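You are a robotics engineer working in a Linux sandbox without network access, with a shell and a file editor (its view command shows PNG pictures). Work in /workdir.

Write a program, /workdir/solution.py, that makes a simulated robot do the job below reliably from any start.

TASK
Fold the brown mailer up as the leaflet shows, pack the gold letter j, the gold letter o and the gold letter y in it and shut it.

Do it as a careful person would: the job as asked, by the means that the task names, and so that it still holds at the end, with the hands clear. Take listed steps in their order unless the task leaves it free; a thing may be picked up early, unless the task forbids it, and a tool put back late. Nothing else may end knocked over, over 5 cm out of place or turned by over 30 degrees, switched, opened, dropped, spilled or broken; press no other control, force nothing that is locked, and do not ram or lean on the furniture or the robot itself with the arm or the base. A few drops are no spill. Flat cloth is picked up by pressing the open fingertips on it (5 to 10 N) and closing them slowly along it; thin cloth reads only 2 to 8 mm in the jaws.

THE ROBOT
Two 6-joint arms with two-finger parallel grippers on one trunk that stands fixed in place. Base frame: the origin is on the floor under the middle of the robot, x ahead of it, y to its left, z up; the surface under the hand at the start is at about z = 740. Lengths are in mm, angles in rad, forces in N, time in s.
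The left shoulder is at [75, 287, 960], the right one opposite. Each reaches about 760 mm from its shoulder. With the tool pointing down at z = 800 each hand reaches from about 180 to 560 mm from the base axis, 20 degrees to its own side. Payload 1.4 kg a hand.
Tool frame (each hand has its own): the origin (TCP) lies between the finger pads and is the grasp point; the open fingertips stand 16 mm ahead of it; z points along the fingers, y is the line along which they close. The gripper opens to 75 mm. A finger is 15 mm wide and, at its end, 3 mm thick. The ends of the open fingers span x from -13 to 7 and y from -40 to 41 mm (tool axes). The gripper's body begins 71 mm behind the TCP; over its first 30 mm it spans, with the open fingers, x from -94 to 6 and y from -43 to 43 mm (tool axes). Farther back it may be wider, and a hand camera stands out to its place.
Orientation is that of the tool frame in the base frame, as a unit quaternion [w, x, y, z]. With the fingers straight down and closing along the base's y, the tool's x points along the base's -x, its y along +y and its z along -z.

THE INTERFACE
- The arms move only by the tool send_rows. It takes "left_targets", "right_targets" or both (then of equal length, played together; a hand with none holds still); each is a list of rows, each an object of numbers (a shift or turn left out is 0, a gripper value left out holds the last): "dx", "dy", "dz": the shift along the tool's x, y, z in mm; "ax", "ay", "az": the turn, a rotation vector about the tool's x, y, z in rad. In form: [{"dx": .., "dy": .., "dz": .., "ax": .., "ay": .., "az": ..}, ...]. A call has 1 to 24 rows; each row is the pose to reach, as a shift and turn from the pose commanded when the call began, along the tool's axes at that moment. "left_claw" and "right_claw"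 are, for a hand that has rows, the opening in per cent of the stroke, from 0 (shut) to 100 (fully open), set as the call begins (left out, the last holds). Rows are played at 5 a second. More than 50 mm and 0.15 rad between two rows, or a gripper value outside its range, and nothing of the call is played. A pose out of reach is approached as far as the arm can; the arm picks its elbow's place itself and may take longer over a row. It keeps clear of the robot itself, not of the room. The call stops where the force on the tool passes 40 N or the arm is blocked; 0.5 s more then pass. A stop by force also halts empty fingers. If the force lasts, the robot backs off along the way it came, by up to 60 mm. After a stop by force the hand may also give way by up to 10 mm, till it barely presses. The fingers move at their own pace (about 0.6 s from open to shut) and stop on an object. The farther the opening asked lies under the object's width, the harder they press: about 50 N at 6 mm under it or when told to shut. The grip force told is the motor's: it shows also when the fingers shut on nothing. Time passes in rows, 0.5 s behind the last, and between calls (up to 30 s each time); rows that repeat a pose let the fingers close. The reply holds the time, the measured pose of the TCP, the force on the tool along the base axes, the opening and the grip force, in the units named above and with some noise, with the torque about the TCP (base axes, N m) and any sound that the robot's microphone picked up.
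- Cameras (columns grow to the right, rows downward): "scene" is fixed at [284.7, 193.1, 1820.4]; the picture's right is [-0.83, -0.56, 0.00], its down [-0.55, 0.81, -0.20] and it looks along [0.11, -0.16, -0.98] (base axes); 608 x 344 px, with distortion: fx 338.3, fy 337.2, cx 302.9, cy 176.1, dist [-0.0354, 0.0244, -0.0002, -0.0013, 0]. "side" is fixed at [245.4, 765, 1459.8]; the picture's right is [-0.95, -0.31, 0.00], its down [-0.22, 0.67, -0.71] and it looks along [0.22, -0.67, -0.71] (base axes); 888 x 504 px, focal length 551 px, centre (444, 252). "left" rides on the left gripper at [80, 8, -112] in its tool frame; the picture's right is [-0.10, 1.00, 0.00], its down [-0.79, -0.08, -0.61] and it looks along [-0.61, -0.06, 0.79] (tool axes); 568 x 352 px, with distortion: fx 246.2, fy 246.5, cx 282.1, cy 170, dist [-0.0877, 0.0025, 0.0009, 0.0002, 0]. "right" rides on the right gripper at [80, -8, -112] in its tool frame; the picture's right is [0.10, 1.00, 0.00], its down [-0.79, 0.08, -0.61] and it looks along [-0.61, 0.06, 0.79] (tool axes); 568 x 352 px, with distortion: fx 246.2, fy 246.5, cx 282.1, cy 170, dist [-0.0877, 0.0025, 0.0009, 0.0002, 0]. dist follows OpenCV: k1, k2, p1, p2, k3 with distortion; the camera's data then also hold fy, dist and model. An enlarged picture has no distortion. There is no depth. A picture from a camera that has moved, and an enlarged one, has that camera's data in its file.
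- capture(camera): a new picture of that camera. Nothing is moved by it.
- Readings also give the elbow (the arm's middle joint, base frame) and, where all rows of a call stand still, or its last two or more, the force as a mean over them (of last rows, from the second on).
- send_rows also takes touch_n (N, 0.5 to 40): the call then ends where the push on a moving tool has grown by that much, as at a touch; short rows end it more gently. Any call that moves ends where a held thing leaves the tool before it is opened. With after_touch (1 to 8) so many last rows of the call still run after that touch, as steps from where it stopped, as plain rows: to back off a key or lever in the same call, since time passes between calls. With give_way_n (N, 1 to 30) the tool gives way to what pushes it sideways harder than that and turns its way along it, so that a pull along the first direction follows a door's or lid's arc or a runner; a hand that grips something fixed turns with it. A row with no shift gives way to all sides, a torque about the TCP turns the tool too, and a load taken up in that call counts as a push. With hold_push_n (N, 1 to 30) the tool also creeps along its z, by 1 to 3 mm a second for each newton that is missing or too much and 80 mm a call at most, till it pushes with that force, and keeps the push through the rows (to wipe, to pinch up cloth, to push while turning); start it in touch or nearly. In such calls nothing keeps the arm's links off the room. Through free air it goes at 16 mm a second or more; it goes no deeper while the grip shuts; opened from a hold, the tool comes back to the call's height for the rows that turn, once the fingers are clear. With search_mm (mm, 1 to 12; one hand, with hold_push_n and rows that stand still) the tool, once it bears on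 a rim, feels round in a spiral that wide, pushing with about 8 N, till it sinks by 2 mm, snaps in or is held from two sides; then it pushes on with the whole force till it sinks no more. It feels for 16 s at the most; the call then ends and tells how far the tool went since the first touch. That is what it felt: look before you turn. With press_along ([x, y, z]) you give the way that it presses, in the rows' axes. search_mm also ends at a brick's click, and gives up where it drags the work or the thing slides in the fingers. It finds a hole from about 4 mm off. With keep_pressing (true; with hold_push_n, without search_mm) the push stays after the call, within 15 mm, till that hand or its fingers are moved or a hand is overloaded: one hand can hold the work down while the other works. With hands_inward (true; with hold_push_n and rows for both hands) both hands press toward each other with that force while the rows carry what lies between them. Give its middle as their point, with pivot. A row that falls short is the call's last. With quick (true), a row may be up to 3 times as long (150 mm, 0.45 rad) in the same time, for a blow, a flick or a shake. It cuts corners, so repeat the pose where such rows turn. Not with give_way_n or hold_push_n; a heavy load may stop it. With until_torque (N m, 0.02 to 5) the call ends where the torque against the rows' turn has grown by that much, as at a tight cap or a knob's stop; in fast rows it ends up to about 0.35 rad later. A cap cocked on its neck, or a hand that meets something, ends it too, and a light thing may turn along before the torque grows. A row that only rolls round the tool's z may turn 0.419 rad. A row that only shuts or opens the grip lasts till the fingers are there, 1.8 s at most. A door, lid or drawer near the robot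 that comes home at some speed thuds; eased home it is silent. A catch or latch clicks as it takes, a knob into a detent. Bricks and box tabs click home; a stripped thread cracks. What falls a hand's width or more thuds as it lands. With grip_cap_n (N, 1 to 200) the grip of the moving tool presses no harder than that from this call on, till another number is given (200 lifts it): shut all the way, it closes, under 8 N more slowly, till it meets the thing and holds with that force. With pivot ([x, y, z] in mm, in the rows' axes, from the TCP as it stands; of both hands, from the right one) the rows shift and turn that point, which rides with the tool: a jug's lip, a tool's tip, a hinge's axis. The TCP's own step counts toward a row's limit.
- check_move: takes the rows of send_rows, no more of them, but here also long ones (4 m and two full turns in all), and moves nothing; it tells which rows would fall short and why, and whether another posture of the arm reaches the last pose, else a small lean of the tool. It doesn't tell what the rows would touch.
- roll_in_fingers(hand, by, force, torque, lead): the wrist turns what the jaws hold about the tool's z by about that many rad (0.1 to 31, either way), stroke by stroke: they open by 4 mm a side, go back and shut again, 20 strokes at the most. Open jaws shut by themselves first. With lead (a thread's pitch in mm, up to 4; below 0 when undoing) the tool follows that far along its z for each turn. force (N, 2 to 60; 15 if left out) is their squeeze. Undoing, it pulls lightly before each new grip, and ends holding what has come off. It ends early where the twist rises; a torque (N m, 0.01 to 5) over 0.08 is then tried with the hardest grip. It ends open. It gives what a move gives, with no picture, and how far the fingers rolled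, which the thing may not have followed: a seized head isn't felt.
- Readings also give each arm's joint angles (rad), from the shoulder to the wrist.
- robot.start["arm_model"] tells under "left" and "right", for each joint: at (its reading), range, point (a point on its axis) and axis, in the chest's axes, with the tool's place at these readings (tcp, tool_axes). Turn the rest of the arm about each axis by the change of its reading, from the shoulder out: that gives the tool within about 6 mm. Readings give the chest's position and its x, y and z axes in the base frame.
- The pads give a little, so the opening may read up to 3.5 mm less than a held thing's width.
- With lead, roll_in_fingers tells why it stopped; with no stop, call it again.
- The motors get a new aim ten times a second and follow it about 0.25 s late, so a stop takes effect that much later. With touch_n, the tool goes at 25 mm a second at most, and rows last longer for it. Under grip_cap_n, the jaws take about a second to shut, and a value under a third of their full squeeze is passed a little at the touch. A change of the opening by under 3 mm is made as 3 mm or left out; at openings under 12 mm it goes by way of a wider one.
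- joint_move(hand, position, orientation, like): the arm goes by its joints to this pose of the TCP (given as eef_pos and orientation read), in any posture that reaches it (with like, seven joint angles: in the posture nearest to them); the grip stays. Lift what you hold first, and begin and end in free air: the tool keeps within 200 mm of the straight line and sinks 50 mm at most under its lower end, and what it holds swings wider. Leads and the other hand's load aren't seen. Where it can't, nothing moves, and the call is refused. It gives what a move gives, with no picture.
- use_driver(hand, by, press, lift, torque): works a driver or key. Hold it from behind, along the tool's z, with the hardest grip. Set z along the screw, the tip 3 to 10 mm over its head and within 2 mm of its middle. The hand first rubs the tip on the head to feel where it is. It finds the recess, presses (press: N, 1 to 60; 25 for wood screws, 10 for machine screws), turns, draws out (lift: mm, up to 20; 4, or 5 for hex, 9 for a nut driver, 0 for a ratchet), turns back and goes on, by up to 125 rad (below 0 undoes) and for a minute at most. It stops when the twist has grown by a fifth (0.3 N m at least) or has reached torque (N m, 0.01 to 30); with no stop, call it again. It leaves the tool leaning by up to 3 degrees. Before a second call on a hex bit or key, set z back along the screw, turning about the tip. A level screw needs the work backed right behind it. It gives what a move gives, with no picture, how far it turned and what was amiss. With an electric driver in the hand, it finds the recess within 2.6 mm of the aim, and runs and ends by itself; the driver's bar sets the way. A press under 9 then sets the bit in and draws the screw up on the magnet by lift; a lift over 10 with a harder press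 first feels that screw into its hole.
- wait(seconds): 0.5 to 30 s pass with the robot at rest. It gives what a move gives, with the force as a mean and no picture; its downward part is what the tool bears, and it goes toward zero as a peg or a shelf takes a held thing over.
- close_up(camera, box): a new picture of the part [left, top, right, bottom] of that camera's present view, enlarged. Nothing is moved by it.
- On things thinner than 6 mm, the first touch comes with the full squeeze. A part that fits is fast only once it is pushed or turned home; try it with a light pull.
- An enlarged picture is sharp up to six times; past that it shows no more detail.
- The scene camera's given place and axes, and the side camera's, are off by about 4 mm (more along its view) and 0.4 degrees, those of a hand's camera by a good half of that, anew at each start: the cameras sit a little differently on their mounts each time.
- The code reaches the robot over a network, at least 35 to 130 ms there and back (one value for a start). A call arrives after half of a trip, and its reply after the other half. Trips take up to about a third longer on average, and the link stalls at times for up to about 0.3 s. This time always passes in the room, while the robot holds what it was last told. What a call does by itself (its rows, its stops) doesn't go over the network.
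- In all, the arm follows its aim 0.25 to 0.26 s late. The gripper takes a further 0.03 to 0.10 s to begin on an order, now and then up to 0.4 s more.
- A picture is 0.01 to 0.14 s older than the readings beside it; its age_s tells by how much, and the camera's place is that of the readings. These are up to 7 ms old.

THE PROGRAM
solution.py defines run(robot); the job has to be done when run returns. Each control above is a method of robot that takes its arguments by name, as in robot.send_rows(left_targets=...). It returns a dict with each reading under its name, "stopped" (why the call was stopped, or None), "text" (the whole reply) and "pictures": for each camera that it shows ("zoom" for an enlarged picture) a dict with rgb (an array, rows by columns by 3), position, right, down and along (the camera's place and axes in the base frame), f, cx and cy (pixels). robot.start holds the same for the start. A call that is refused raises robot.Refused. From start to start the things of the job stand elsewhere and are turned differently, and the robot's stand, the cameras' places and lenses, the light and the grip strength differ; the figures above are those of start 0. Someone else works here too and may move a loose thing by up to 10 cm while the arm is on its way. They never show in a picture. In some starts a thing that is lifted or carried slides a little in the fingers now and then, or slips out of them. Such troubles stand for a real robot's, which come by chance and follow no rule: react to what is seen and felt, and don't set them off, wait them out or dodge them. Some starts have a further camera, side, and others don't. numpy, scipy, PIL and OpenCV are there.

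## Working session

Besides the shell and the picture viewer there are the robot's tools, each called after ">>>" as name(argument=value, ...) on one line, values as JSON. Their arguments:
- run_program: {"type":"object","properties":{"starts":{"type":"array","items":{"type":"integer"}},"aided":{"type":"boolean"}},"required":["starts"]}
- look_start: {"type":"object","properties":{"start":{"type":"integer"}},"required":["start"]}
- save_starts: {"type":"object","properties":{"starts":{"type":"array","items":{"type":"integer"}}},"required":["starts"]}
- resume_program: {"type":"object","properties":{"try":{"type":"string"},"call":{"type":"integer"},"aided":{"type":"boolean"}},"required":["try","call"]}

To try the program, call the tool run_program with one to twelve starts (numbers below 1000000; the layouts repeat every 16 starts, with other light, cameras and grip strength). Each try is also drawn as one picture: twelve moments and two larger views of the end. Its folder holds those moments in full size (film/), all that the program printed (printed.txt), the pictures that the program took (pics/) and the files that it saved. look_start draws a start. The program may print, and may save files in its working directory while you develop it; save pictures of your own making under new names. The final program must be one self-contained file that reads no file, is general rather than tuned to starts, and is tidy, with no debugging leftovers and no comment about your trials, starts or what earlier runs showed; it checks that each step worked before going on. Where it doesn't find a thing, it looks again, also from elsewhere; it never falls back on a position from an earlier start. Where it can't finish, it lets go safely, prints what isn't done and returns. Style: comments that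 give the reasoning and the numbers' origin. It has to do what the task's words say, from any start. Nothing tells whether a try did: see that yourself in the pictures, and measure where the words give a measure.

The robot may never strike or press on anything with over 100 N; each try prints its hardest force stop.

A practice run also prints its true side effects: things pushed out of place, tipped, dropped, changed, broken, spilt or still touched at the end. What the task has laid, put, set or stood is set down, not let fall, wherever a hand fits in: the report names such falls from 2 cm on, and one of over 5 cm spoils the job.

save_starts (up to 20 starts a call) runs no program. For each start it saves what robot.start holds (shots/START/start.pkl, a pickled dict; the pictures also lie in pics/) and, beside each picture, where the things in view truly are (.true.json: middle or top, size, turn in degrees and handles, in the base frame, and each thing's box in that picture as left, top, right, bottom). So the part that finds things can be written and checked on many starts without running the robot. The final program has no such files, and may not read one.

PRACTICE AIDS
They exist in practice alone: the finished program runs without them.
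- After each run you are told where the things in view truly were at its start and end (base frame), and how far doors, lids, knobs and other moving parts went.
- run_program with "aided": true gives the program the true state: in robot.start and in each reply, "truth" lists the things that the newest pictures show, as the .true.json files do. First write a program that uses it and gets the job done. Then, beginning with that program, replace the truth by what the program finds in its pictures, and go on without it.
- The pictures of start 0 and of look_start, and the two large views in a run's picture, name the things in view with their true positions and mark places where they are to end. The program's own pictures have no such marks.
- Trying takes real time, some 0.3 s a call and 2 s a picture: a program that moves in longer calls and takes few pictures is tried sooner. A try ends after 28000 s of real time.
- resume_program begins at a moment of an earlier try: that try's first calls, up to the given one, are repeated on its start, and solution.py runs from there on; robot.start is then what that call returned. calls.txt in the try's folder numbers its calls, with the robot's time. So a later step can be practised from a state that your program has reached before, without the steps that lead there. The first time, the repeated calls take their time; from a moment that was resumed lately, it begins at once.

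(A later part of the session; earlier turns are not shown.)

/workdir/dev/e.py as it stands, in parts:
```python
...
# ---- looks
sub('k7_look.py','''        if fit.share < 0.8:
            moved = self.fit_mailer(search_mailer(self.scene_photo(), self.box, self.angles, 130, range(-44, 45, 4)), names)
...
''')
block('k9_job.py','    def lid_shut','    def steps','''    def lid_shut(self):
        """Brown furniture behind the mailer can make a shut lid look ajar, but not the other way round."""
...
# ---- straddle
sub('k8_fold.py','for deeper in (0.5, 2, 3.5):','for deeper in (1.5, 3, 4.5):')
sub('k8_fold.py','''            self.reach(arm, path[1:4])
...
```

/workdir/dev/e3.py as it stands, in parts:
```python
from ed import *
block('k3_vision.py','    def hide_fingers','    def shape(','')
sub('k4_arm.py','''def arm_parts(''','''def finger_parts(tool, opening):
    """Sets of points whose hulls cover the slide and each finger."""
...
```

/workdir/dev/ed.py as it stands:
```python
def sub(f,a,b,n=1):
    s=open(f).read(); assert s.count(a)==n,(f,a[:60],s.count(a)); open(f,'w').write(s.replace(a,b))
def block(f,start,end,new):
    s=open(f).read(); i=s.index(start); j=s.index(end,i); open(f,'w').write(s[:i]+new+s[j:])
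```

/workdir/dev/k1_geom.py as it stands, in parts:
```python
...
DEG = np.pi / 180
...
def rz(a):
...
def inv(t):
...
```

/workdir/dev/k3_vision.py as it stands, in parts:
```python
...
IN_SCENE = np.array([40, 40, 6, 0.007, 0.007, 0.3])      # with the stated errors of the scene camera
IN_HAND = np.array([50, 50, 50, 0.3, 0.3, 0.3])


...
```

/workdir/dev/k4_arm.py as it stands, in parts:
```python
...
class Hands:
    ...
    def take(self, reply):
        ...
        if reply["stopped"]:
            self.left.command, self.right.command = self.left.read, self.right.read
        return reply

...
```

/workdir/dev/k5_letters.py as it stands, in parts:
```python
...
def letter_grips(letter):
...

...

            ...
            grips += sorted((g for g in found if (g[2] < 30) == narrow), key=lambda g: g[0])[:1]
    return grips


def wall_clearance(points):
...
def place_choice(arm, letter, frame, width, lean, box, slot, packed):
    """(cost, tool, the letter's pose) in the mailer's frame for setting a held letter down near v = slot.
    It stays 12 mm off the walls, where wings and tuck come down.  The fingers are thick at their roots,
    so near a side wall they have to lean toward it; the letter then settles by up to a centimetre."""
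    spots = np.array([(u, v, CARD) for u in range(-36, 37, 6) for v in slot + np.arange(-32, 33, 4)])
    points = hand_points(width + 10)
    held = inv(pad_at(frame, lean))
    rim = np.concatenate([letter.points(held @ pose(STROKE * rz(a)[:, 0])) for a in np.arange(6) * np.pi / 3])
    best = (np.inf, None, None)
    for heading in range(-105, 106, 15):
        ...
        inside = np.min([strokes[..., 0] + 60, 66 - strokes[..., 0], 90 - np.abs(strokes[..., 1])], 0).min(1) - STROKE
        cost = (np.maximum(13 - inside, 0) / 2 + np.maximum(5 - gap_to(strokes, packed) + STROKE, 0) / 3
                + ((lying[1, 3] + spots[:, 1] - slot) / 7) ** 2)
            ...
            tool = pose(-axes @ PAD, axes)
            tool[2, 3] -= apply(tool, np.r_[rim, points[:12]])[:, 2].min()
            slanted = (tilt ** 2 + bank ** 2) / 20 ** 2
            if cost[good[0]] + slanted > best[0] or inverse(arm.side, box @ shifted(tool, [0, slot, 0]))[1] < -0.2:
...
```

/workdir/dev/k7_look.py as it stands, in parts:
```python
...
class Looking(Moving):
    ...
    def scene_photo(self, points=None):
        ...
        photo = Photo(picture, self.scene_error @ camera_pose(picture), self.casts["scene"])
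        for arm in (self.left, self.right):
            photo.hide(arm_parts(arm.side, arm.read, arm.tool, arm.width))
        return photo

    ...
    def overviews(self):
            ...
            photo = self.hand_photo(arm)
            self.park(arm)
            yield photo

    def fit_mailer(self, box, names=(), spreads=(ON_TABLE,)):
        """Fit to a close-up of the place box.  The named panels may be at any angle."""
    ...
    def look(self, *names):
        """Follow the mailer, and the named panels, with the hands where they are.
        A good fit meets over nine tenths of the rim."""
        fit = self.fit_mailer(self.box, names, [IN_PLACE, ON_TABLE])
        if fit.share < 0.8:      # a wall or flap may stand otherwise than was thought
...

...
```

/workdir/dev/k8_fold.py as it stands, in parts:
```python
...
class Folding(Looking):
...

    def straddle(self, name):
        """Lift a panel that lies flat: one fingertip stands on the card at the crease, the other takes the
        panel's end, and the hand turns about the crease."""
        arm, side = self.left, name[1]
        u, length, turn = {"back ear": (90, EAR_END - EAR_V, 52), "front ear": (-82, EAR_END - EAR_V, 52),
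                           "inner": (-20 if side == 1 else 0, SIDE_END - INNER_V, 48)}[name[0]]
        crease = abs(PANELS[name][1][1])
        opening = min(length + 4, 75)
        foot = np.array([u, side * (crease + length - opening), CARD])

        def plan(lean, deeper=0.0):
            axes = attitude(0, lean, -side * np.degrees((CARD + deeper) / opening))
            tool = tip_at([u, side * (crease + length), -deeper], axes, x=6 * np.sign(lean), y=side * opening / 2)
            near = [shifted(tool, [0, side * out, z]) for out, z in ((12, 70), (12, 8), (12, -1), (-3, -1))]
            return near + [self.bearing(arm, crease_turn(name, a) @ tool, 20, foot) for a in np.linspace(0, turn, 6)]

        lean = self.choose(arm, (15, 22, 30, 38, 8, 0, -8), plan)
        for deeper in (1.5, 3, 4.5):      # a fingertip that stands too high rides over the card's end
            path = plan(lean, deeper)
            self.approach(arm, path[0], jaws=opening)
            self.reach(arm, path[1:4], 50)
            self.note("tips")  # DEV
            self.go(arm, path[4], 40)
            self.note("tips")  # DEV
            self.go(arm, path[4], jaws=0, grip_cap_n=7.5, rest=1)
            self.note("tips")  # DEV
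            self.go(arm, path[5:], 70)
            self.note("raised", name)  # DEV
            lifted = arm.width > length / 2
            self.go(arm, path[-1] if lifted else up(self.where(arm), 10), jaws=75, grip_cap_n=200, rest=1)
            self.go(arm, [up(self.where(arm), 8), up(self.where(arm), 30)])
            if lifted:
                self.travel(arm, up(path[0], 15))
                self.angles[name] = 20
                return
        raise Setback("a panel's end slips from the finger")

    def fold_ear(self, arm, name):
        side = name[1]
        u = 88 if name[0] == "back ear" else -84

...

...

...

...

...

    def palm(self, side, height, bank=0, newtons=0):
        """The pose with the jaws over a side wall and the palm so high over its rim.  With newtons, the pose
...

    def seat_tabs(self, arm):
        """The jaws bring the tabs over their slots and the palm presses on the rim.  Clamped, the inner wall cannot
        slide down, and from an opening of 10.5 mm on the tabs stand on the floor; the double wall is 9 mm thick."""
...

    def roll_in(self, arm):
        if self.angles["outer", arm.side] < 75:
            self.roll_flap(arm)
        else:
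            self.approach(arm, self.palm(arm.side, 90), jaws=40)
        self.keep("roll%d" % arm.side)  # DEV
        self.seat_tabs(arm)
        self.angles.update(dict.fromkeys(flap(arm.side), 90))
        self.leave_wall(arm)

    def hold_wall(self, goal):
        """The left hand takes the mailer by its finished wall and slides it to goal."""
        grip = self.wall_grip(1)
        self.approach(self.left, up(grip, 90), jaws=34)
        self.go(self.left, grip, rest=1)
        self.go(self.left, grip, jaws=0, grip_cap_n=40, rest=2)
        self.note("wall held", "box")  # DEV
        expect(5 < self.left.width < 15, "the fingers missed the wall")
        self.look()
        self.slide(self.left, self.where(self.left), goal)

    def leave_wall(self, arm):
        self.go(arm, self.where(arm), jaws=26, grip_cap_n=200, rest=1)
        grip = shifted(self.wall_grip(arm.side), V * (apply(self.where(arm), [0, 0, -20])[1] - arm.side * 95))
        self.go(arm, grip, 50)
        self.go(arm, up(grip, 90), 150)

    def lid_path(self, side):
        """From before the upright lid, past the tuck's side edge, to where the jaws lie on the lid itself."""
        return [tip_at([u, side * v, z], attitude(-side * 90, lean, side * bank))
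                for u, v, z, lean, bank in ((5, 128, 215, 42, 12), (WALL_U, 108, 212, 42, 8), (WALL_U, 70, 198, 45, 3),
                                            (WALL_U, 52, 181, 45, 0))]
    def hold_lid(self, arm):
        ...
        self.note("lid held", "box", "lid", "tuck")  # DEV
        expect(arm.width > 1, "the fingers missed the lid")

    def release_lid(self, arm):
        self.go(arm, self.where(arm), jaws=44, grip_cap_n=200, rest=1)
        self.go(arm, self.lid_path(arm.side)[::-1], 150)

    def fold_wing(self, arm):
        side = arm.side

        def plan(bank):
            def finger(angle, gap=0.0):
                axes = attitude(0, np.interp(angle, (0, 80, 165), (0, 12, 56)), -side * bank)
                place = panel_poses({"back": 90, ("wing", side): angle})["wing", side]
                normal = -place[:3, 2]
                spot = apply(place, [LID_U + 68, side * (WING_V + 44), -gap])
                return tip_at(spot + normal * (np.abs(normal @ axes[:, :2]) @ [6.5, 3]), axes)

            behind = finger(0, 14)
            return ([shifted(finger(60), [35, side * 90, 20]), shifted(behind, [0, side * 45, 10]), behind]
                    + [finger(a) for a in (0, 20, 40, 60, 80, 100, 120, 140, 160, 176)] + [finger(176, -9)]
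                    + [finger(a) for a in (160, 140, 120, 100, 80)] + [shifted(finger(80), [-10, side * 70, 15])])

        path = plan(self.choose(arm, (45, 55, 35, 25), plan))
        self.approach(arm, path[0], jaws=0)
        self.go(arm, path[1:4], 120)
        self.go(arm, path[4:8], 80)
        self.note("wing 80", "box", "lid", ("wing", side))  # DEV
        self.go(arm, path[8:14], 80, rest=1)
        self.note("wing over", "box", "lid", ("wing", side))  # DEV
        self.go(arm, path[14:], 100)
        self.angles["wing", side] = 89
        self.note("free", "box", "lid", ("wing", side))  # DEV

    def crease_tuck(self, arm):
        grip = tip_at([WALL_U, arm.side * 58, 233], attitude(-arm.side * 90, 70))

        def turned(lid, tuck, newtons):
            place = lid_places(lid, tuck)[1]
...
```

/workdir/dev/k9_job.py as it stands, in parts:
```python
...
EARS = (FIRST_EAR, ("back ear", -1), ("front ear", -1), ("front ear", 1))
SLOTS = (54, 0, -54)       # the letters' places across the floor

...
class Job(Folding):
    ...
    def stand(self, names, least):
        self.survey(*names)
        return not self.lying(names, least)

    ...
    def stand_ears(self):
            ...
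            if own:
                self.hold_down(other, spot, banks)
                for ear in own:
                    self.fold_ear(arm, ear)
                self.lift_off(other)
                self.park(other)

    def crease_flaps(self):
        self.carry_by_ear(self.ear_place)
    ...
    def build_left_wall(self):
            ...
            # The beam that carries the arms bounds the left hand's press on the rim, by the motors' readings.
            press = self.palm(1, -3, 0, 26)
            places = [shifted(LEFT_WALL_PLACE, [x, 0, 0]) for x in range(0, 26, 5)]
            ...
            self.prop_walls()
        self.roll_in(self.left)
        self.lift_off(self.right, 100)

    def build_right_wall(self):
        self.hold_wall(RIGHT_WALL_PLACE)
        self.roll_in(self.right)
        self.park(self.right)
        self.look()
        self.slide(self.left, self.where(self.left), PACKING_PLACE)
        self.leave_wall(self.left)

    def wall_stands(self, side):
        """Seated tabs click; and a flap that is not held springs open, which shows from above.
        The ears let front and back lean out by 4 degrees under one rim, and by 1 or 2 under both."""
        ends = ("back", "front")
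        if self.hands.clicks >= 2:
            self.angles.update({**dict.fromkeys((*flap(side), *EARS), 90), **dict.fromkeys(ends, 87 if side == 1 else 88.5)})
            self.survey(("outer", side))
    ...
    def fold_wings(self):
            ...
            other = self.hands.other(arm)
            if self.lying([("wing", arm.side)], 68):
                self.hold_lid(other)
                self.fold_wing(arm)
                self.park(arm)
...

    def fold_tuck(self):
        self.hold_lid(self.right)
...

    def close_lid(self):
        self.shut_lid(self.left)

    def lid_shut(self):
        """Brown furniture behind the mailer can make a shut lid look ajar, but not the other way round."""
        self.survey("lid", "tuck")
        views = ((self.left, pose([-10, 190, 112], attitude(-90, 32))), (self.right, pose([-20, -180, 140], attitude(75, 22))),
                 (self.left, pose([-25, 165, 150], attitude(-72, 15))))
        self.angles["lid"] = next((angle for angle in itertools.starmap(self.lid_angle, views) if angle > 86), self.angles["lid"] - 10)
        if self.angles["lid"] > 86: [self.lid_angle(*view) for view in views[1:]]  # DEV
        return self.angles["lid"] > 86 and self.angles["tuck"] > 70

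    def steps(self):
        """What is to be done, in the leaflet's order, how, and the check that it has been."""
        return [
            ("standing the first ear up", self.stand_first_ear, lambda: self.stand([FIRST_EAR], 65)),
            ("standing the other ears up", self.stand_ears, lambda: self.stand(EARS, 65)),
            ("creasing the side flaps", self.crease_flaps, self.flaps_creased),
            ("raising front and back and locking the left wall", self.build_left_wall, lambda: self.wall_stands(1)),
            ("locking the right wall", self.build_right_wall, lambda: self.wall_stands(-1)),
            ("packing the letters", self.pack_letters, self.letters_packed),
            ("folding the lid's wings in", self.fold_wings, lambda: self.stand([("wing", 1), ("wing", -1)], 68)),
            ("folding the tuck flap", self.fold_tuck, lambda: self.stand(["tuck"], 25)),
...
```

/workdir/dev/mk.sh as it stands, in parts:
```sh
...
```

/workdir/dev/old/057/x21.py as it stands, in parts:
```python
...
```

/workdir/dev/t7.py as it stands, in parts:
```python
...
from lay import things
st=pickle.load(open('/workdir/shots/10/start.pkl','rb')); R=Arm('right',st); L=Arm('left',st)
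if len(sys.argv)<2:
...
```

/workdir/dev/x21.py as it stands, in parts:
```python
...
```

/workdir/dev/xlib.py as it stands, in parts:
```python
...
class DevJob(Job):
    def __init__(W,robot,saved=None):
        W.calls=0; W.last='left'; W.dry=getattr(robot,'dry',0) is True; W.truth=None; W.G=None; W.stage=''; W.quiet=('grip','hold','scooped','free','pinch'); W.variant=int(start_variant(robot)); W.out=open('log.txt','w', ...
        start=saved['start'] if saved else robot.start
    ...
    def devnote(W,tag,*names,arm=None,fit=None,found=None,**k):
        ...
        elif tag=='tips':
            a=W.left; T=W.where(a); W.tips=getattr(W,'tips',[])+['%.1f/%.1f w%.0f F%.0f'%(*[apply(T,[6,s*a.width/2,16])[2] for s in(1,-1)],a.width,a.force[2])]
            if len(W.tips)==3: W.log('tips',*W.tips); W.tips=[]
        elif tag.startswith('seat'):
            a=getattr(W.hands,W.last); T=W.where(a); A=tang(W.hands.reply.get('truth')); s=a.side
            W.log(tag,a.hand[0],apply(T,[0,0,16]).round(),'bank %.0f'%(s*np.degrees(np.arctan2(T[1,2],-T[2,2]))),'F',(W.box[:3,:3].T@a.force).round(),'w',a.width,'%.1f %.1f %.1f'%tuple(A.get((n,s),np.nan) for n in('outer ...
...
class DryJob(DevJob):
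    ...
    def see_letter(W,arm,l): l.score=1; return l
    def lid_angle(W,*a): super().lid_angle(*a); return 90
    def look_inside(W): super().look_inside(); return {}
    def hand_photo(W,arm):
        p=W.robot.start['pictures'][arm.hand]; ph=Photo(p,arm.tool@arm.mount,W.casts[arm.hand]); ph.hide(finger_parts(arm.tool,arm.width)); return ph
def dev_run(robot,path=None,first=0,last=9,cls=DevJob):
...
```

```bash
cd /workdir/dev; cat > e1.py <<'EOF'
from ed import *
# 1. stops
sub('k4_arm.py','''            self.left.command, self.right.command = self.left.read, self.right.read
''','''            for arm in (self.left, self.right):
                arm.command, arm.adrift = arm.read, True
''')
# 2. straddle
block('k8_fold.py','    def straddle(self, name):','    def fold_ear(','''    def straddle(self, name):
        """Lift a panel that lies flat.  One fingertip, the foot, stands on the card short of the crease; the other
        is closed against the panel's end, which then rises with it by friction as the hand turns about the foot."""
        arm, side = self.left, name[1]
        u, length, turn = {"back ear": (90, EAR_END - EAR_V, 45), "front ear": (-82, EAR_END - EAR_V, 45),
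                           "inner": (-20 if side == 1 else 0, SIDE_END - INNER_V, 48)}[name[0]]
        end, opening = abs(PANELS[name][1][1]) + length, min(length + 12, 75)
        foot = np.array([u, side * (end - opening), CARD])

        def plan(lean, deeper=0.5, inward=4.0):
            """The foot bears 20 N, so that the 7.5 N of the jaws do not drag it along.  The arm adds some newtons
            toward the panel's end, or its own friction would take most of the jaws' force away from there."""
            axes = attitude(0, lean, -side * np.degrees((CARD + deeper) / opening))
            tool = tip_at([u, side * end, -deeper], axes, x=6 * np.sign(lean), y=side * opening / 2)
            near = [shifted(tool, [0, side * out, z]) for out, z in ((12, 70), (12, 8), (12, -1), (-3, -1))]
            # The first degrees go slowly: the jaws take up their slack once the table no longer drags on the finger.
            turns = [(a, 20) for a in (0, 1, 2, 3, 4.5, 7, 15, 25, 35, turn)] + [(0.6 * turn, 7)]
            return near + [self.bearing(arm, hinge(foot, side * U, a * DEG) @ shifted(tool, -side * V), newtons, foot,
                                        -side * inward / 20 * V) for a, newtons in turns]

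        lean = self.choose(arm, (15, 22, 30, 38, 8, 0, -8), plan)
        for deeper, inward in ((0.5, 4), (1.5, 6), (-0.3, 6)):
            path = plan(lean, deeper, inward)
            self.approach(arm, path[0], jaws=opening)
            self.reach(arm, path[1:4], 50)
            self.note("tips", name)  # DEV
            self.go(arm, path[4], 40)
            self.note("tips", name)  # DEV
            self.go(arm, path[4], jaws=0, grip_cap_n=7.5, rest=1)
            self.note("tips", name)  # DEV
            self.go(arm, path[5:-1], 70)
            self.note("raised", name)  # DEV
            lifted = arm.width > 0.6 * length
            self.go(arm, path[-1] if lifted else up(self.where(arm), 10))
            self.go(arm, inv(self.box) @ arm.aim, jaws=75, grip_cap_n=200, rest=1)
            self.go(arm, [up(self.where(arm), 8), up(self.where(arm), 30)])
            if lifted:
                self.travel(arm, up(path[0], 15))
                self.angles[name] = 20
                return
        raise Setback("a panel's end slips from the finger")

''')
sub('xlib.py',"""['%.1f/%.1f w%.0f F%.0f'%(*[apply(T,[6,s*a.width/2,16])[2] for s in(1,-1)],a.width,a.force[2])]""",
"""['%.1f/%.1f v%.0f w%.0f F%.0f,%.0f;'%(*[apply(T,[6,s*names[0][1]*a.width/2,16])[2] for s in(1,-1)],apply(T,[6,names[0][1]*a.width/2,16])[1]*names[0][1]-(SIDE_END if names[0][0]=='inner' else EAR_END),a.width,*((W.box[:3,:3].T@a.force)[1:]*[names[0][1],1]))]""")
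# 3. ears
sub('k9_job.py','''        self.survey(*names)
        return not self.lying(names, least)''','''        """Seen from above, a flat ear looks much like a steep one, so a panel never lifted is not measured."""
        self.survey(*[name for name in names if name in self.angles])
        return not self.lying(names, least)''')
sub('k9_job.py','''            if own:
                self.hold_down(other, spot, banks)
''','''            if own:
                self.park(arm)
                self.hold_down(other, spot, banks)
''')
sub('k9_job.py','''                self.lift_off(other)
                self.park(other)

    def crease''','''                self.lift_off(other)

    def crease''')
# 4. look
sub('k7_look.py','''        A good fit meets over nine tenths of the rim."""
        fit = self.fit_mailer(self.box, names, [IN_PLACE, ON_TABLE])''','''        A good fit meets over nine tenths of the rim.  Panels are asked for only while a hand holds the mailer."""
        fit = self.fit_mailer(self.box, names, [IN_PLACE] if names else [IN_PLACE, ON_TABLE])''')
# 5. seat
block('k8_fold.py','    def palm(self','    def roll_in(','''    def palm(self, arm, side, height, bank=0, newtons=0):
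        """The pose with the jaws over a side wall and the palm so high over its rim.  With newtons, the pose
        to command for that press; the soft arm presses harder on a line that slants away from its shoulder."""
        tool = hinge(np.array([0, side * 95, 48]), U, side * bank * DEG) @ tip_at([17, side * 95, 15.5 + height], attitude(0, 32))
        spot = np.array([-32, side * 95, 79])
        slant = (spot - apply(inv(self.box), arm_root(arm.side))) * [1, 1, 0] / 1400
        return self.bearing(arm, tool, newtons, spot, slant)

    def press_rim(self, arm, side, bank, newtons, speed=40, **options):
        with contextlib.suppress(Setback):      # the jolt as the tabs snap in may pass the robot's force limit
            self.go(arm, self.palm(arm, side, -3, bank, newtons), speed, **{"rest": 1, **options})
        self.note("seat b%d N%d j%s" % (bank, newtons, options.get("jaws", "")), side)  # DEV

    def press_home(self, side):
        """The tabs click before they are right home.  The left arm, whose shoulder is nearer, can press hardest."""
        for bank in (5, -2, 4):
            self.press_rim(self.left, side, bank, 31)
        self.go(self.left, self.where(self.left), 60)

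    def seat_tabs(self, arm):
        """The jaws clamp the double wall, 9 mm thick, which brings the tabs over their slots.  The palm presses on
        the rim, and the banked hand keeps the inner wall's foot in place while the jaws let it slide down."""
        side = arm.side
        self.go(arm, self.palm(arm, side, 7), 60, jaws=40, grip_cap_n=200, rest=1)
        for newtons in (21, 24, 26, 26):
            self.go(arm, self.palm(arm, side, 6), 40, jaws=14, rest=2)
            expect(gap(self.where(arm), self.palm(arm, side, 6), 0) < 22, "the hand does not get over the wall")
            self.go(arm, self.palm(arm, side, 4), 40, jaws=0, rest=3)
            expect(arm.width > 5, "the wall is not between the fingers")
            self.press_rim(arm, side, 0, 12)
            self.press_rim(arm, side, 14, newtons)
            self.press_rim(arm, side, 14, newtons, jaws=13, rest=2)
            for bank in (9, 5, 2):
                if self.hands.clicks < 2:
                    self.press_rim(arm, side, bank, newtons, 25)
            self.press_rim(arm, side, 2, newtons, jaws=17, rest=2)
            if self.hands.clicks >= 2:
                return
        raise Setback("the tabs did not click")

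''')
block('k8_fold.py','    def roll_in(','    def lid_path(','''    def roll_in(self, arm):
        if self.angles["outer", arm.side] < 75:
            self.roll_flap(arm)
        else:
            self.approach(arm, self.palm(arm, arm.side, 90), jaws=40)
        self.keep("roll%d" % arm.side)  # DEV
        self.seat_tabs(arm)
        self.angles.update(dict.fromkeys(flap(arm.side), 90))

    def carry_by_wall(self, side, goal):
        """The left hand, which stands over a finished wall, grips it and slides the mailer to goal."""
        grip = self.wall_grip(side)
        self.go(self.left, grip, rest=1)
        self.go(self.left, grip, jaws=0, grip_cap_n=40, rest=2)
        self.note("wall held", "box")  # DEV
        expect(5 < self.left.width < 15, "the fingers missed the wall")
        self.look()
        self.slide(self.left, self.where(self.left), goal)

    def hold_wall(self, goal):
        self.approach(self.left, up(self.wall_grip(1), 90), jaws=34)
        self.carry_by_wall(1, goal)

    def leave_wall(self, arm, side):
        self.go(arm, self.where(arm), 60)
        self.go(arm, self.where(arm), jaws=26, grip_cap_n=200, rest=1)
        grip = shifted(self.wall_grip(side), V * (apply(self.where(arm), [0, 0, -20])[1] - side * 95))
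        self.go(arm, grip, 50)
        self.go(arm, up(grip, 90), 150)

''')
sub('k8_fold.py','''        self.go(self.left, self.where(self.left), 60)

    def seat_tabs''','''
    def seat_tabs''')
sub('k9_job.py','self.palm(1, -3, 0, 26)','self.palm(self.left, 1, -3, 0, 26)')
sub('k9_job.py','''        self.roll_in(self.left)
        self.lift_off''','''        self.roll_in(self.left)
        self.press_home(1)
        self.leave_wall(self.left, 1)
        self.lift_off''')
sub('k9_job.py','''        self.roll_in(self.right)
        self.park(self.right)
        self.look()
        self.slide(self.left, self.where(self.left), PACKING_PLACE)
        self.leave_wall(self.left)
''','''        self.roll_in(self.right)
        self.leave_wall(self.right, -1)
        self.park(self.right)
        self.look()
        self.slide(self.left, self.where(self.left), PACKING_PLACE)
        self.leave_wall(self.left, 1)
        self.approach(self.left, self.palm(self.left, -1, 90), jaws=34)
        self.go(self.left, self.palm(self.left, -1, 7), rest=1)
        self.go(self.left, self.palm(self.left, -1, 0), 30, jaws=17, rest=1)
        self.press_home(-1)
        self.leave_wall(self.left, -1)
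''')
sub('k9_job.py','''            self.leave_wall(self.left)
            self.look()''','''            self.leave_wall(self.left, 1)
            self.look()''')
block('k8_fold.py','    def carry_by_wall(','    def leave_wall(','''    def hold_wall(self, goal):
        """The left hand takes the mailer by its finished wall and slides it to goal."""
        grip = self.wall_grip(1)
        self.approach(self.left, up(grip, 90), jaws=34)
        self.go(self.left, grip, rest=1)
        self.go(self.left, grip, jaws=0, grip_cap_n=40, rest=2)
        self.note("wall held", "box")  # DEV
        expect(5 < self.left.width < 15, "the fingers missed the wall")
        self.look()
        self.slide(self.left, self.where(self.left), goal)

''')
sub('xlib.py',"A=tang(W.hands.reply.get('truth')); s=a.side","A=tang(W.hands.reply.get('truth')); s=names[0]")
sub('xlib.py',"W.variant=int(start_variant(robot)); ","")
# 6. letters
sub('k9_job.py','SLOTS = (54, 0, -54)','SLOTS = (52, 0, -52)')
sub('k5_letters.py','''    return grips

''','''    # Held across two strokes, a soft j or y gives way and turns in the fingers.
    narrowest = min(width for _, _, width in grips)
    return [(cost + 4 * (width > narrowest + 8), frame, width) for cost, frame, width in grips]

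''')
sub('k5_letters.py','''    held = inv(pad_at(frame, lean))
    rim = np.concatenate([letter.points(held @ pose(STROKE * rz(a)[:, 0])) for a in np.arange(6) * np.pi / 3])
''','''    outline = np.concatenate([letter.points(pose(STROKE * rz(a)[:, 0])) for a in np.arange(6) * np.pi / 3])
    rim = apply(inv(pad_at(frame, lean)), outline)
''')
sub('k5_letters.py','''            tool[2, 3] -= apply(tool, np.r_[rim, points[:12]])[:, 2].min()
''','''            lowest = apply(tool, rim)[:, 2].argmin()      # let go, the letter settles about this point
            tool[:2, 3] += (apply(lying, outline[lowest]) - apply(tool, rim[lowest]))[:2] * bool(tilt or bank)
            tool[2, 3] -= apply(tool, np.r_[rim, points[:12]])[:, 2].min()
''')
sub('k5_letters.py',' * bool(tilt or bank)','')
sub('k5_letters.py','''so near a side wall they have to lean toward it; the letter then settles by up to a centimetre."""''','''so near a side wall they have to lean toward it."""''')
sub('k5_letters.py','np.maximum(13 - inside, 0) / 2 ','np.maximum(15 - inside, 0) / 2 ')
sub('k5_letters.py','It stays 12 mm off','It stays 15 mm off')
# 7. wings
block('k8_fold.py','    def fold_wing(','    def crease_tuck(','''    def fold_wing(self, arm):
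        """The shut fingers push the wing right over, flat against the lid, so that it comes to rest at right angles.
        Its crease takes about 4.5 N at 48 mm."""
        side = arm.side

        def finger(bank, angle, gap=0.0, newtons=0.0):
            axes = attitude(0, np.interp(angle, (0, 80, 165), (0, 12, 56)), -side * bank)
            place = panel_poses({"back": 90, ("wing", side): angle})["wing", side]
            normal = -place[:3, 2]
            spot = apply(place, [LID_U + 68, side * (WING_V + 46), -gap])
            return tip_at(spot + normal * (np.abs(normal @ axes[:, :2]) @ [6.5, 3]), axes), -newtons * normal, spot, None

        def plan(bank):
            behind = finger(bank, 0, 14)[0]
            back = [finger(bank, a)[0] for a in (176, 160, 140, 120, 100, 80)]
            return ([shifted(finger(bank, 60)[0], [35, side * 90, 20]), shifted(behind, [0, side * 45, 10]), behind]
                    + back + [shifted(back[-1], [-10, side * 70, 15])])

        bank = self.choose(arm, (45, 55, 35, 25), plan)
        path = plan(bank)
        self.approach(arm, path[0], jaws=0)
        self.go(arm, path[1:3], 120)
        slack = self.follow(arm, [finger(bank, a, 0, n) for a, n in ((5, 1), (30, 3), (55, 4), (80, 4.5))], 80)
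        self.note("wing 80 %s" % slack.round(), "box", "lid", ("wing", side))  # DEV
        slack = self.follow(arm, [finger(bank, a, 0, 4.5) for a in (105, 130, 152, 170)] + [finger(bank, 176, -6, 6)], 80, slack)
        self.note("wing over %s" % slack.round(), "box", "lid", ("wing", side))  # DEV
        self.go(arm, path[4:], 100)
        self.angles["wing", side] = 89
        self.note("free", "box", "lid", ("wing", side))  # DEV

''')
sub('k8_fold.py','''        expect(arm.width > 1, "the fingers missed the lid")

    def release_lid(self, arm):
''','''        expect(arm.width > 1, "the fingers missed the lid")

    def release_lid(self, arm):
        self.go(arm, self.where(arm), 60)
''')
sub('k9_job.py','''            if self.lying([("wing", arm.side)], 68):
                self.hold_lid(other)
''','''            if self.lying([("wing", arm.side)], 83):
                self.hold_lid(other)
                self.go(other, self.bearing(other, self.lid_path(other.side)[-1], 6), 60)      # the mailer weighs 1 N
''')
sub('k9_job.py','''    def fold_tuck(self):''','''    def wings_folded(self):
        """At under 83 degrees a wing would land on the rim.  The scene camera sees the wings edge on."""
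        self.survey()
        self.angles.update(self.seen_angles(self.left, tip_at([-40, 0, 270], attitude(0)), WINGS, 120))
        return not self.lying(WINGS, 83)

    def fold_tuck(self):''')
sub('k9_job.py','lambda: self.stand([("wing", 1), ("wing", -1)], 68))','self.wings_folded)')
sub('k9_job.py','SLOTS = (','WINGS = (("wing", 1), ("wing", -1))\nSLOTS = (')
s=open('k7_look.py').read(); s=s[:s.index('    def lid_angle')]+'''    def seen_angles(self, arm, tool, names, most):
        """The angles of the named panels, up to most degrees, by the hand's camera from tool."""
        self.travel(arm, tool, jaws=75)
        photo = self.hand_photo(arm)
        self.park(arm)
        angles = dict(self.angles)
        for name in names:
            angles[name] = panel_angle(photo, self.box, angles, name, range(0, most + 1, 2))
        fit = Fit(photo, self.box, angles, NEAR_HAND, {"lid": 3, "tuck": 3, **dict.fromkeys(names, 6)})
        self.note("angles %s %s %.2f %d" % ([angles[n] for n in names], [round(fit.angles[n]) for n in names], fit.share, fit.points), "lid", "tuck", *names)  # DEV
        return {name: fit.angles[name] for name in names}
'''; open('k7_look.py','w').write(s)
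sub('k3_vision.py','IN_HAND = np.array([50, 50, 50, 0.3, 0.3, 0.3])\n','''IN_HAND = np.array([50, 50, 50, 0.3, 0.3, 0.3])          # seen from a hand whose errors are not yet known
NEAR_HAND = np.array([2, 2, 2, 0.005, 0.005, 0.005])     # and once they are
''')
# 8. lid
block('k9_job.py','    def close_lid(','    def steps(','''    def close_lid(self):
        if self.angles.get("lid", 0) > 70:
            self.press_lid(self.left)
        else:
            self.shut_lid(self.left)

    def lid_shut(self):
        """From above a lid that stands ajar looks shut; from low beside the mailer it shows against the table.
        Brown furniture behind the mailer can make a shut lid look ajar, but not the other way round."""
        self.survey("lid", "tuck")
        angles = []
        for arm, tool in ((self.left, pose([-10, 190, 112], attitude(-90, 32))),
                          (self.right, pose([-20, -180, 140], attitude(75, 22)))):
            if max(angles, default=0) < 87:
                angles.append(self.seen_angles(arm, tool, ["lid"], 92)["lid"])
        self.angles["lid"] = max(angles)
        return self.angles["lid"] >= 87 and self.angles["tuck"] > 70

''')
s=open('k8_fold.py').read(); s+='''
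    def press_lid(self, arm):
        """For a lid whose tuck is in, but not right down."""
        tool = tip_at([-WALL_U + 25, 0, WALL_HEIGHT + CARD], attitude(0, 15))
        self.approach(arm, up(tool, 70), jaws=40)
        self.go(arm, [up(tool, 25), self.bearing(arm, tool, 18)], 40, rest=2)
        self.go(arm, [self.where(arm), up(self.where(arm), 15)], 25)
        self.lift_off(arm, 70)
'''; open('k8_fold.py','w').write(s)
sub('xlib.py',"    def lid_angle(W,*a): super().lid_angle(*a); return 90\n","    def seen_angles(W,*a): return dict.fromkeys(super().seen_angles(*a),90)\n")
EOF
python3 e1.py && for s in 10 3; do START=$s ./mk.sh x21.py 2>&1 | tail -12; done
```

```text
pack_letters travel tight {'room': np.float64(3.6216207087962786), 'a': np.float64(15.621620708796279), 'b': np.float64(90.86443961742954), 'tried': 28}
pack_letters travel tight {'room': np.float64(0.16809149284019753), 'a': np.float64(31.943888045391994), 'b': np.float64(15.163525166597445), 'tried': 39}
pack_letters travel tight {'room': np.float64(2.9999999999999956), 'a': np.float64(32.19438771219831), 'b': np.float64(3.419690050579419), 'tried': 29}
!! build_left_wall press_rim 1491 l beam -5 call 230 
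!! build_left_wall leave_wall 1541 l beam 3 call 232 
!! build_left_wall leave_wall 1542 l beam 3 call 233 
!! fold_wings travel 1194 l joint -3 call 379 [-0.4  0.4  1.2  1.6  0.  -0.4]
!! fold_wings travel 1196 l joint -3 call 381 [-0.4  0.4  1.2  1.6  0.  -0.4]
dry ok, calls 424
left 7 [1.2 1.3 1.8 1.1 1.1 2.3]
right 7 [0.9 1.1 1.8 1.2 1.1 1.8]
DONE 424 424
pack_letters travel tight {'room': np.float64(2.9999999999999956), 'a': np.float64(32.194387976862416), 'b': np.float64(3.419690050579419), 'tried': 29}
!! build_left_wall press_rim 1491 l beam -5 call 232 
!! build_left_wall leave_wall 1541 l beam 3 call 234 
!! build_left_wall leave_wall 1542 l beam 3 call 235 
!! fold_wings travel 1194 l joint -3 call 381 [-0.4  0.4  1.2  1.6  0.  -0.4]
!! fold_wings travel 1196 l joint -3 call 383 [-0.4  0.4  1.2  1.6  0.  -0.4]
dry ok, calls 426
left 7 [1.4 1.2 1.5 1.  1.1 3. ]
right 7 [0.8 0.6 1.1 0.8 0.9 2.2]
DONE 426 426
```

```bash
cd /workdir/dev; cat > t12.py <<'EOF'
from k9_job import *
import pickle
np.set_printoptions(precision=2,suppress=True,linewidth=200)
st=pickle.load(open('/workdir/shots/10/start.pkl','rb'))
class R: start=st
W=Job(R); W.box=PACKING_PLACE
W.angles={**dict.fromkeys((*flap(1),*flap(-1),*EARS),90),'back':89,'front':89,('wing',1):89,('wing',-1):89}
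a=W.left
for h,l,u,z in itertools.product((0,),(0,10,20),(-40,-70,-100),(200,230,260)):
    t=tip_at([u,0,z],attitude(h,l)); ph=Photo(st['pictures']['left'],W.box@t@a.mount,W.casts['left']); ph.hide(finger_parts(W.box@t,75))
    f,n,at,ac=rim_of(ph,W.box,W.angles)
    names=[nm for nm in panel_poses({}) for _ in EDGES[nm][0]]
    P=np.concatenate(edge_points(W.box,W.angles),1)[f,n]; P2=np.concatenate(edge_points(W.box,{**W.angles,('wing',1):84,('wing',-1):84}),1)[f,n]
    d=((ph.pixels(P2)-ph.pixels(P))*ac).sum(1)
    print(h,l,u,z,'m %.2f'%a.margin(W.box@t),'clr %.0f'%W.clearance(a,t,75,np.zeros((0,3))),'cam',(W.box@t@a.mount)[:3,3].round(),len(n),[(sum(names[k]==w for k in n),round(np.sqrt(sum(x*x for x,k in zip(d,n) if names[k]==w)),1)) for w in WINGS])
for x in range(0,36,5):
    W.box=shifted(LEFT_WALL_PLACE,[x,0,0]); print(x,[round(a.margin(W.box@W.palm(a,1,-3,b,n))*150) for b,n in ((0,26),(14,26),(5,31),(-2,31))])
W.box=PACKING_PLACE
print([round(a.margin(W.box@W.palm(a,-1,h,b,n))*150) for h,b,n in ((90,0,0),(0,0,0),(-3,5,31),(-3,-2,31))], gap(W.palm(a,-1,-3,5,31),W.palm(a,-1,-3,5,0),0))
EOF
python3 t12.py
```

```text
0 0 -40 200 m 0.26 clr 15 cam [ 258.  153. 1067.] 200 [(9, np.float64(14.6)), (0, np.float64(0.0))]
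0 0 -40 230 m 0.14 clr 35 cam [ 258.  153. 1097.] 213 [(9, np.float64(15.4)), (6, np.float64(9.7))]
0 0 -40 260 m 0.01 clr 58 cam [ 258.  153. 1127.] 217 [(11, np.float64(15.3)), (8, np.float64(11.6))]
0 0 -70 200 m 0.29 clr 42 cam [ 228.  153. 1067.] 156 [(0, np.float64(0.0)), (0, np.float64(0.0))]
0 0 -70 230 m 0.17 clr 56 cam [ 228.  153. 1097.] 168 [(0, np.float64(0.0)), (0, np.float64(0.0))]
0 0 -70 260 m 0.05 clr 77 cam [ 228.  153. 1127.] 177 [(0, np.float64(0.0)), (0, np.float64(0.0))]
0 0 -100 200 m 0.31 clr 71 cam [ 198.  153. 1067.] 133 [(0, np.float64(0.0)), (0, np.float64(0.0))]
0 0 -100 230 m 0.19 clr 82 cam [ 198.  153. 1097.] 142 [(0, np.float64(0.0)), (0, np.float64(0.0))]
0 0 -100 260 m 0.07 clr 98 cam [ 198.  153. 1127.] 153 [(0, np.float64(0.0)), (0, np.float64(0.0))]
0 10 -40 200 m 0.44 clr 33 cam [ 238.  153. 1051.] 202 [(13, np.float64(17.8)), (11, np.float64(13.8))]
0 10 -40 230 m 0.32 clr 52 cam [ 238.  153. 1081.] 162 [(13, np.float64(18.0)), (13, np.float64(15.3))]
0 10 -40 260 m 0.20 clr 72 cam [ 238.  153. 1111.] 134 [(14, np.float64(17.1)), (13, np.float64(15.1))]
0 10 -70 200 m 0.45 clr 61 cam [ 208.  153. 1051.] 177 [(0, np.float64(0.0)), (0, np.float64(0.0))]
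0 10 -70 230 m 0.33 clr 75 cam [ 208.  153. 1081.] 191 [(9, np.float64(11.4)), (0, np.float64(0.0))]
0 10 -70 260 m 0.21 clr 95 cam [ 208.  153. 1111.] 200 [(12, np.float64(14.2)), (9, np.float64(10.4))]
0 10 -100 200 m 0.45 clr 85 cam [ 178.  153. 1051.] 156 [(0, np.float64(0.0)), (0, np.float64(0.0))]
0 10 -100 230 m 0.33 clr 100 cam [ 178.  153. 1081.] 168 [(0, np.float64(0.0)), (0, np.float64(0.0))]
0 10 -100 260 m 0.21 clr 117 cam [ 178.  153. 1111.] 183 [(0, np.float64(0.0)), (1, np.float64(0.9))]
0 20 -40 200 m 0.62 clr 52 cam [ 220.  153. 1032.] 109 [(15, np.float64(20.1)), (14, np.float64(16.8))]
0 20 -40 230 m 0.50 clr 68 cam [ 220.  153. 1062.] 106 [(19, np.float64(19.6)), (16, np.float64(17.0))]
0 20 -40 260 m 0.38 clr 83 cam [ 220.  153. 1092.] 123 [(21, np.float64(18.4)), (20, np.float64(16.7))]
0 20 -70 200 m 0.61 clr 74 cam [ 190.  153. 1032.] 174 [(10, np.float64(13.9)), (6, np.float64(7.1))]
0 20 -70 230 m 0.49 clr 88 cam [ 190.  153. 1062.] 137 [(14, np.float64(16.9)), (11, np.float64(13.2))]
0 20 -70 260 m 0.37 clr 106 cam [ 190.  153. 1092.] 138 [(16, np.float64(16.6)), (15, np.float64(14.7))]
0 20 -100 200 m 0.58 clr 95 cam [ 160.  153. 1032.] 179 [(0, np.float64(0.0)), (0, np.float64(0.0))]
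0 20 -100 230 m 0.46 clr 110 cam [ 160.  153. 1062.] 198 [(6, np.float64(8.7)), (3, np.float64(3.1))]
0 20 -100 260 m 0.34 clr 126 cam [ 160.  153. 1092.] 209 [(12, np.float64(13.7)), (10, np.float64(11.0))]
0 [2, 19, 4, -5]
5 [7, 24, 9, 0]
10 [12, 29, 14, 5]
15 [17, 34, 19, 10]
20 [22, 39, 24, 15]
25 [27, 44, 29, 20]
30 [32, 49, 34, 25]
35 [37, 54, 39, 30]
[84, 46, 20, 25] 71.7542821996548
```

```bash
cd /workdir/dev; cat > e2.py <<'EOF'
from ed import *
sub('k9_job.py','tip_at([-40, 0, 270], attitude(0))','tip_at([-40, 0, 250], attitude(0, 18))')
sub('k9_job.py','self.palm(self.left, 1, -3, 0, 26)','self.palm(self.left, 1, -3, -2, 31)')
EOF
python3 e2.py; START=5 ./mk.sh x21.py 2>&1 | grep -v tight | tail
```

```text
!! build_left_wall press_rim 1491 l beam -0 call 230 
dry ok, calls 424
left 7 [1.4 1.2 1.8 1.2 1.1 2.9]
right 7 [0.7 0.9 1.5 1.2 0.9 2.2]
DONE 424 424
```

>>> run_program(starts=[149,151,152,155,156,157,159,160,164,166,170,174], aided=true)

```text
start 149: the program ran to its end; ended at 1090 s after 593 calls; force stops 0; side effects: none; picture: runs/058_start149/film.png
truly, at the start (base frame, mm): brown mailer middle [372.0, 174.0, 741.0], turned -87.0 degrees; gold letter j middle [246.0, -182.0, 757.0], turned 91.0 degrees; brown mailer inside top [376.0, 174.0, 743.0], turned -87.0 degrees; gold letter o middle [334.0, -181.0, 757.0], turned 91.0 degrees; gold letter y middle [422.0, -180.0, 757.0], turned 91.0 degrees; order board middle [334.0, -181.0, 744.0], turned 91.0 degrees; brown mailer front wall middle [273.0, 169.0, 741.0], turned to 0.0 degrees (shut 90.0, open 0.0); brown mailer right front ear middle [280.0, 46.0, 741.0], turned to -0.0 degrees (shut 90.0, open 0.0); brown mailer right outer wall middle [378.0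, 38.0, 741.0], turned to 0.0 degrees (shut 90.0, open 0.0); brown mailer right inner wall middle [382.0, -43.0, 741.0], turned to 0.0 degrees (shut 90.0, open 0.0); brown mailer right wall top middle [380.0, -3.0, 741.0], turned to 0.0 degrees (shut 90.0, open 0.0); brown mailer back wall middle [471.0, 178.0, 741.0], turned to -0.0 degrees (shut 90.0, open 0.0); brown mailer left front ear middle [268.0, 291.0, 741.0], turned to -0.0 degrees (shut 90.0, open 0.0); brown mailer right back ear middle [475.0, 56.0, 741.0], turned to 0.0 degrees (shut 90.0, open 0.0); brown mailer left outer wall middle [365.0, 310.0, 741.0], turned to 0.0 degrees (shut 90.0, open 0.0); brown mailer left wall top middle [363.0, 350.0, 741.0], turned to 0.0 degrees (shut 90.0, open 0.0)
truly, at the end (base frame, mm): brown mailer middle [422.0, 162.0, 741.0], turned -85.0 degrees; gold letter j middle [446.0, 163.0, 751.0], turned -174.0 degrees; brown mailer inside top [426.0, 162.0, 743.0], turned -85.0 degrees; gold letter o middle [408.0, 210.0, 751.0], turned 94.0 degrees; gold letter y middle [399.0, 112.0, 751.0], turned 96.0 degrees; brown mailer left wall top middle [413.0, 257.0, 816.0], turned to 91.5 degrees (shut 90.0, open 0.0); brown mailer left lid wing middle [444.0, 250.0, 875.0], turned to 92.4 degrees (shut 90.0, open 0.0); brown mailer left front ear middle [379.0, 254.0, 778.0], turned to 89.6 degrees (shut 90.0, open 0.0); brown mailer left outer wall middle [413.0, 260.0, 779.0], turned to 89.6 degrees (shut 90.0, open 0.0); brown mailer left inner wall middle [413.0, 253.0, 779.0], turned to 88.0 degrees (shut 90.0, open 0.0); brown mailer left back ear middle [446.0, 260.0, 777.0], turned to 89.6 degrees (shut 90.0, open 0.0)
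truly, parts that move: brown mailer front wall turns from 90 (shut) to 0 (open) degrees: 0 at the start, 0 to 92.2 on the way, 89.5 at the end; brown mailer right front ear turns from 90 (shut) to 0 (open) degrees: -0 at the start, -0 to 172 on the way, 89.6 at the end; brown mailer right outer wall turns from 90 (shut) to 0 (open) degrees: 0 at the start, -0.1 to 90.4 on the way, 89.7 at the end; brown mailer right inner wall turns from 90 (shut) to 0 (open) degrees: 0 at the start, 0 to 110.5 on the way, 86 at the end; brown mailer right wall top turns from 90 (shut) to 0 (open) degrees: 0 at the start, -0.7 to 98.2 on the way, 93.5 at the end; brown mailer back wall turns from 90 (shut) to 0 (open) degrees: -0 at the start, -0.1 to 91 on the way, 90.9 at the end; brown mailer left front ear turns from 90 (shut) to 0 (open) degrees: -0 at the start, -0 to 172 on the way, 89.6 at the end; brown mailer right back ear turns from 90 (shut) to 0 (open) degrees: 0 at the start, 0 to 172 on the way, 89.6 at the end
Setback in folding the tuck flap: the right hand is blocked.
Setback in folding the tuck flap: the fingers missed the lid.
Setback in folding the tuck flap: a pose was out of the right arm's reach.
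Setback in folding the tuck flap: a pose was out of the right arm's reach.
STOPPED 593 fold_tuck Unfinished('folding the tuck flap did not work in four attempts')

start 151: the program ran to its end; ended at 1042 s after 563 calls; force stops 2, the hardest at 40 N; side effects: none; picture: runs/058_start151/film.png
truly, at the start (base frame, mm): brown mailer middle [329.0, 171.0, 741.0], turned -90.0 degrees; gold letter j middle [317.0, -154.0, 757.0], turned 41.0 degrees; brown mailer inside top [333.0, 171.0, 743.0], turned -90.0 degrees; gold letter o middle [374.0, -220.0, 757.0], turned 41.0 degrees; gold letter y middle [433.0, -286.0, 757.0], turned 41.0 degrees; brown mailer right outer wall middle [329.0, 35.0, 741.0], turned to 0.0 degrees (shut 90.0, open 0.0); brown mailer right wall top middle [329.0, -6.0, 741.0], turned to 0.0 degrees (shut 90.0, open 0.0); brown mailer right front ear middle [231.0, 48.0, 741.0], turned to -0.0 degrees (shut 90.0, open 0.0); brown mailer right back ear middle [426.0, 48.0, 741.0], turned to 0.0 degrees (shut 90.0, open 0.0); brown mailer front wall middle [230.0, 171.0, 741.0], turned to 0.0 degrees (shut 90.0, open 0.0); brown mailer back wall middle [428.0, 171.0, 741.0], turned to -0.0 degrees (shut 90.0, open 0.0); brown mailer right inner wall middle [329.0, -46.0, 741.0], turned to 0.0 degrees (shut 90.0, open 0.0); order board middle [374.0, -220.0, 744.0], turned 41.0 degrees; brown mailer right lid wing middle [525.0, 56.0, 741.0], turned to 0.0 degrees (shut 90.0, open 0.0); brown mailer left outer wall middle [328.0, 307.0, 741.0], turned to 0.0 degrees (shut 90.0, open 0.0); brown mailer lid middle [525.0, 171.0, 741.0], turned to -0.0 degrees (shut 90.0, open 0.0)
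truly, at the end (base frame, mm): brown mailer middle [396.0, 143.0, 741.0], turned -90.0 degrees; gold letter j middle [410.0, 201.0, 751.0], turned -91.0 degrees; brown mailer inside top [400.0, 143.0, 743.0], turned -90.0 degrees; gold letter o middle [392.0, 141.0, 751.0], turned 85.0 degrees; gold letter y middle [393.0, 92.0, 751.0], turned 93.0 degrees; brown mailer left wall top middle [396.0, 238.0, 817.0], turned to 86.8 degrees (shut 90.0, open 0.0); brown mailer left front ear middle [361.0, 238.0, 778.0], turned to 89.6 degrees (shut 90.0, open 0.0); brown mailer left outer wall middle [396.0, 241.0, 779.0], turned to 89.6 degrees (shut 90.0, open 0.0); brown mailer left inner wall middle [396.0, 234.0, 780.0], turned to 92.7 degrees (shut 90.0, open 0.0); brown mailer left lid wing middle [397.0, 228.0, 786.0], turned to 92.7 degrees (shut 90.0, open 0.0)
truly, parts that move: brown mailer right outer wall turns from 90 (shut) to 0 (open) degrees: 0 at the start, -0.1 to 90.4 on the way, 89.7 at the end; brown mailer right wall top turns from 90 (shut) to 0 (open) degrees: 0 at the start, -1.6 to 95.4 on the way, 93.2 at the end; brown mailer right front ear turns from 90 (shut) to 0 (open) degrees: -0 at the start, -0 to 172 on the way, 89.6 at the end; brown mailer right back ear turns from 90 (shut) to 0 (open) degrees: 0 at the start, 0 to 172 on the way, 89.6 at the end; brown mailer front wall turns from 90 (shut) to 0 (open) degrees: 0 at the start, 0 to 92.2 on the way, 89.3 at the end; brown mailer back wall turns from 90 (shut) to 0 (open) degrees: -0 at the start, -0.5 to 91 on the way, 91 at the end; brown mailer right inner wall turns from 90 (shut) to 0 (open) degrees: 0 at the start, 0 to 110.2 on the way, 86.2 at the end; brown mailer right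 lid wing turns from 90 (shut) to 0 (open) degrees: 0 at the start, 0 to 172 on the way, 92.5 at the end
DONE 563 1041.7

start 152: the program ran to its end; ended at 1208 s after 625 calls; force stops 2, the hardest at 40 N; side effects: none; picture: runs/058_start152/film.png
truly, at the start (base frame, mm): brown mailer middle [385.0, 253.0, 741.0], turned -107.0 degrees; gold letter j middle [399.0, -75.0, 757.0], turned 93.0 degrees; brown mailer inside top [389.0, 252.0, 743.0], turned -107.0 degrees; gold letter o middle [487.0, -71.0, 757.0], turned 93.0 degrees; gold letter y middle [574.0, -67.0, 757.0], turned 93.0 degrees; brown mailer front wall middle [290.0, 282.0, 741.0], turned to 0.0 degrees (shut 90.0, open 0.0); brown mailer right outer wall middle [345.0, 123.0, 741.0], turned to 0.0 degrees (shut 90.0, open 0.0); brown mailer right front ear middle [256.0, 164.0, 741.0], turned to -0.0 degrees (shut 90.0, open 0.0); brown mailer right wall top middle [333.0, 84.0, 741.0], turned to 0.0 degrees (shut 90.0, open 0.0); brown mailer back wall middle [480.0, 224.0, 741.0], turned to -0.0 degrees (shut 90.0, open 0.0); brown mailer right back ear middle [442.0, 107.0, 741.0], turned to 0.0 degrees (shut 90.0, open 0.0); brown mailer right inner wall middle [322.0, 45.0, 741.0], turned to 0.0 degrees (shut 90.0, open 0.0); brown mailer left front ear middle [327.0, 399.0, 741.0], turned to -0.0 degrees (shut 90.0, open 0.0); brown mailer left outer wall middle [424.0, 383.0, 741.0], turned to 0.0 degrees (shut 90.0, open 0.0); brown mailer left back ear middle [514.0, 342.0, 741.0], turned to 0.0 degrees (shut 90.0, open 0.0); brown mailer left wall top middle [436.0, 422.0, 741.0], turned to 0.0 degrees (shut 90.0, open 0.0)
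truly, at the end (base frame, mm): brown mailer middle [381.0, 147.0, 741.0], turned -90.0 degrees; brown mailer inside top [385.0, 147.0, 743.0], turned -90.0 degrees; gold letter o middle [401.0, 155.0, 751.0], turned 78.0 degrees; gold letter y middle [381.0, 202.0, 751.0], turned 88.0 degrees; brown mailer left wall top middle [381.0, 243.0, 817.0], turned to 85.2 degrees (shut 90.0, open 0.0); brown mailer left front ear middle [347.0, 243.0, 778.0], turned to 89.6 degrees (shut 90.0, open 0.0); brown mailer left outer wall middle [381.0, 246.0, 779.0], turned to 89.7 degrees (shut 90.0, open 0.0); brown mailer left inner wall middle [381.0, 239.0, 780.0], turned to 94.2 degrees (shut 90.0, open 0.0); brown mailer left lid wing middle [383.0, 233.0, 786.0], turned to 93.5 degrees (shut 90.0, open 0.0); brown mailer left back ear middle [414.0, 243.0, 777.0], turned to 89.6 degrees (shut 90.0, open 0.0)
truly, parts that move: brown mailer front wall turns from 90 (shut) to 0 (open) degrees: 0 at the start, -0.1 to 92.2 on the way, 89.3 at the end; brown mailer right outer wall turns from 90 (shut) to 0 (open) degrees: 0 at the start, -0.1 to 90.4 on the way, 89.7 at the end; brown mailer right front ear turns from 90 (shut) to 0 (open) degrees: -0 at the start, -0 to 171.9 on the way, 89.6 at the end; brown mailer right wall top turns from 90 (shut) to 0 (open) degrees: 0 at the start, -1.8 to 97.9 on the way, 92.6 at the end; brown mailer back wall turns from 90 (shut) to 0 (open) degrees: -0 at the start, -0.1 to 91 on the way, 91 at the end; brown mailer right back ear turns from 90 (shut) to 0 (open) degrees: 0 at the start, 0 to 171.6 on the way, 89.6 at the end; brown mailer right inner wall turns from 90 (shut) to 0 (open) degrees: 0 at the start, 0 to 110.7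 on the way, 86.9 at the end; brown mailer left front ear turns from 90 (shut) to 0 (open) degrees: -0 at the start, -0 to 172 on the way, 89.6 at the end
Setback in packing the letters: the letter j is not in the fingers.
DONE 625 1207.9

start 155: the program ran to its end; ended at 1040 s after 556 calls; force stops 1, the hardest at 40 N; side effects: none; picture: runs/058_start155/film.png
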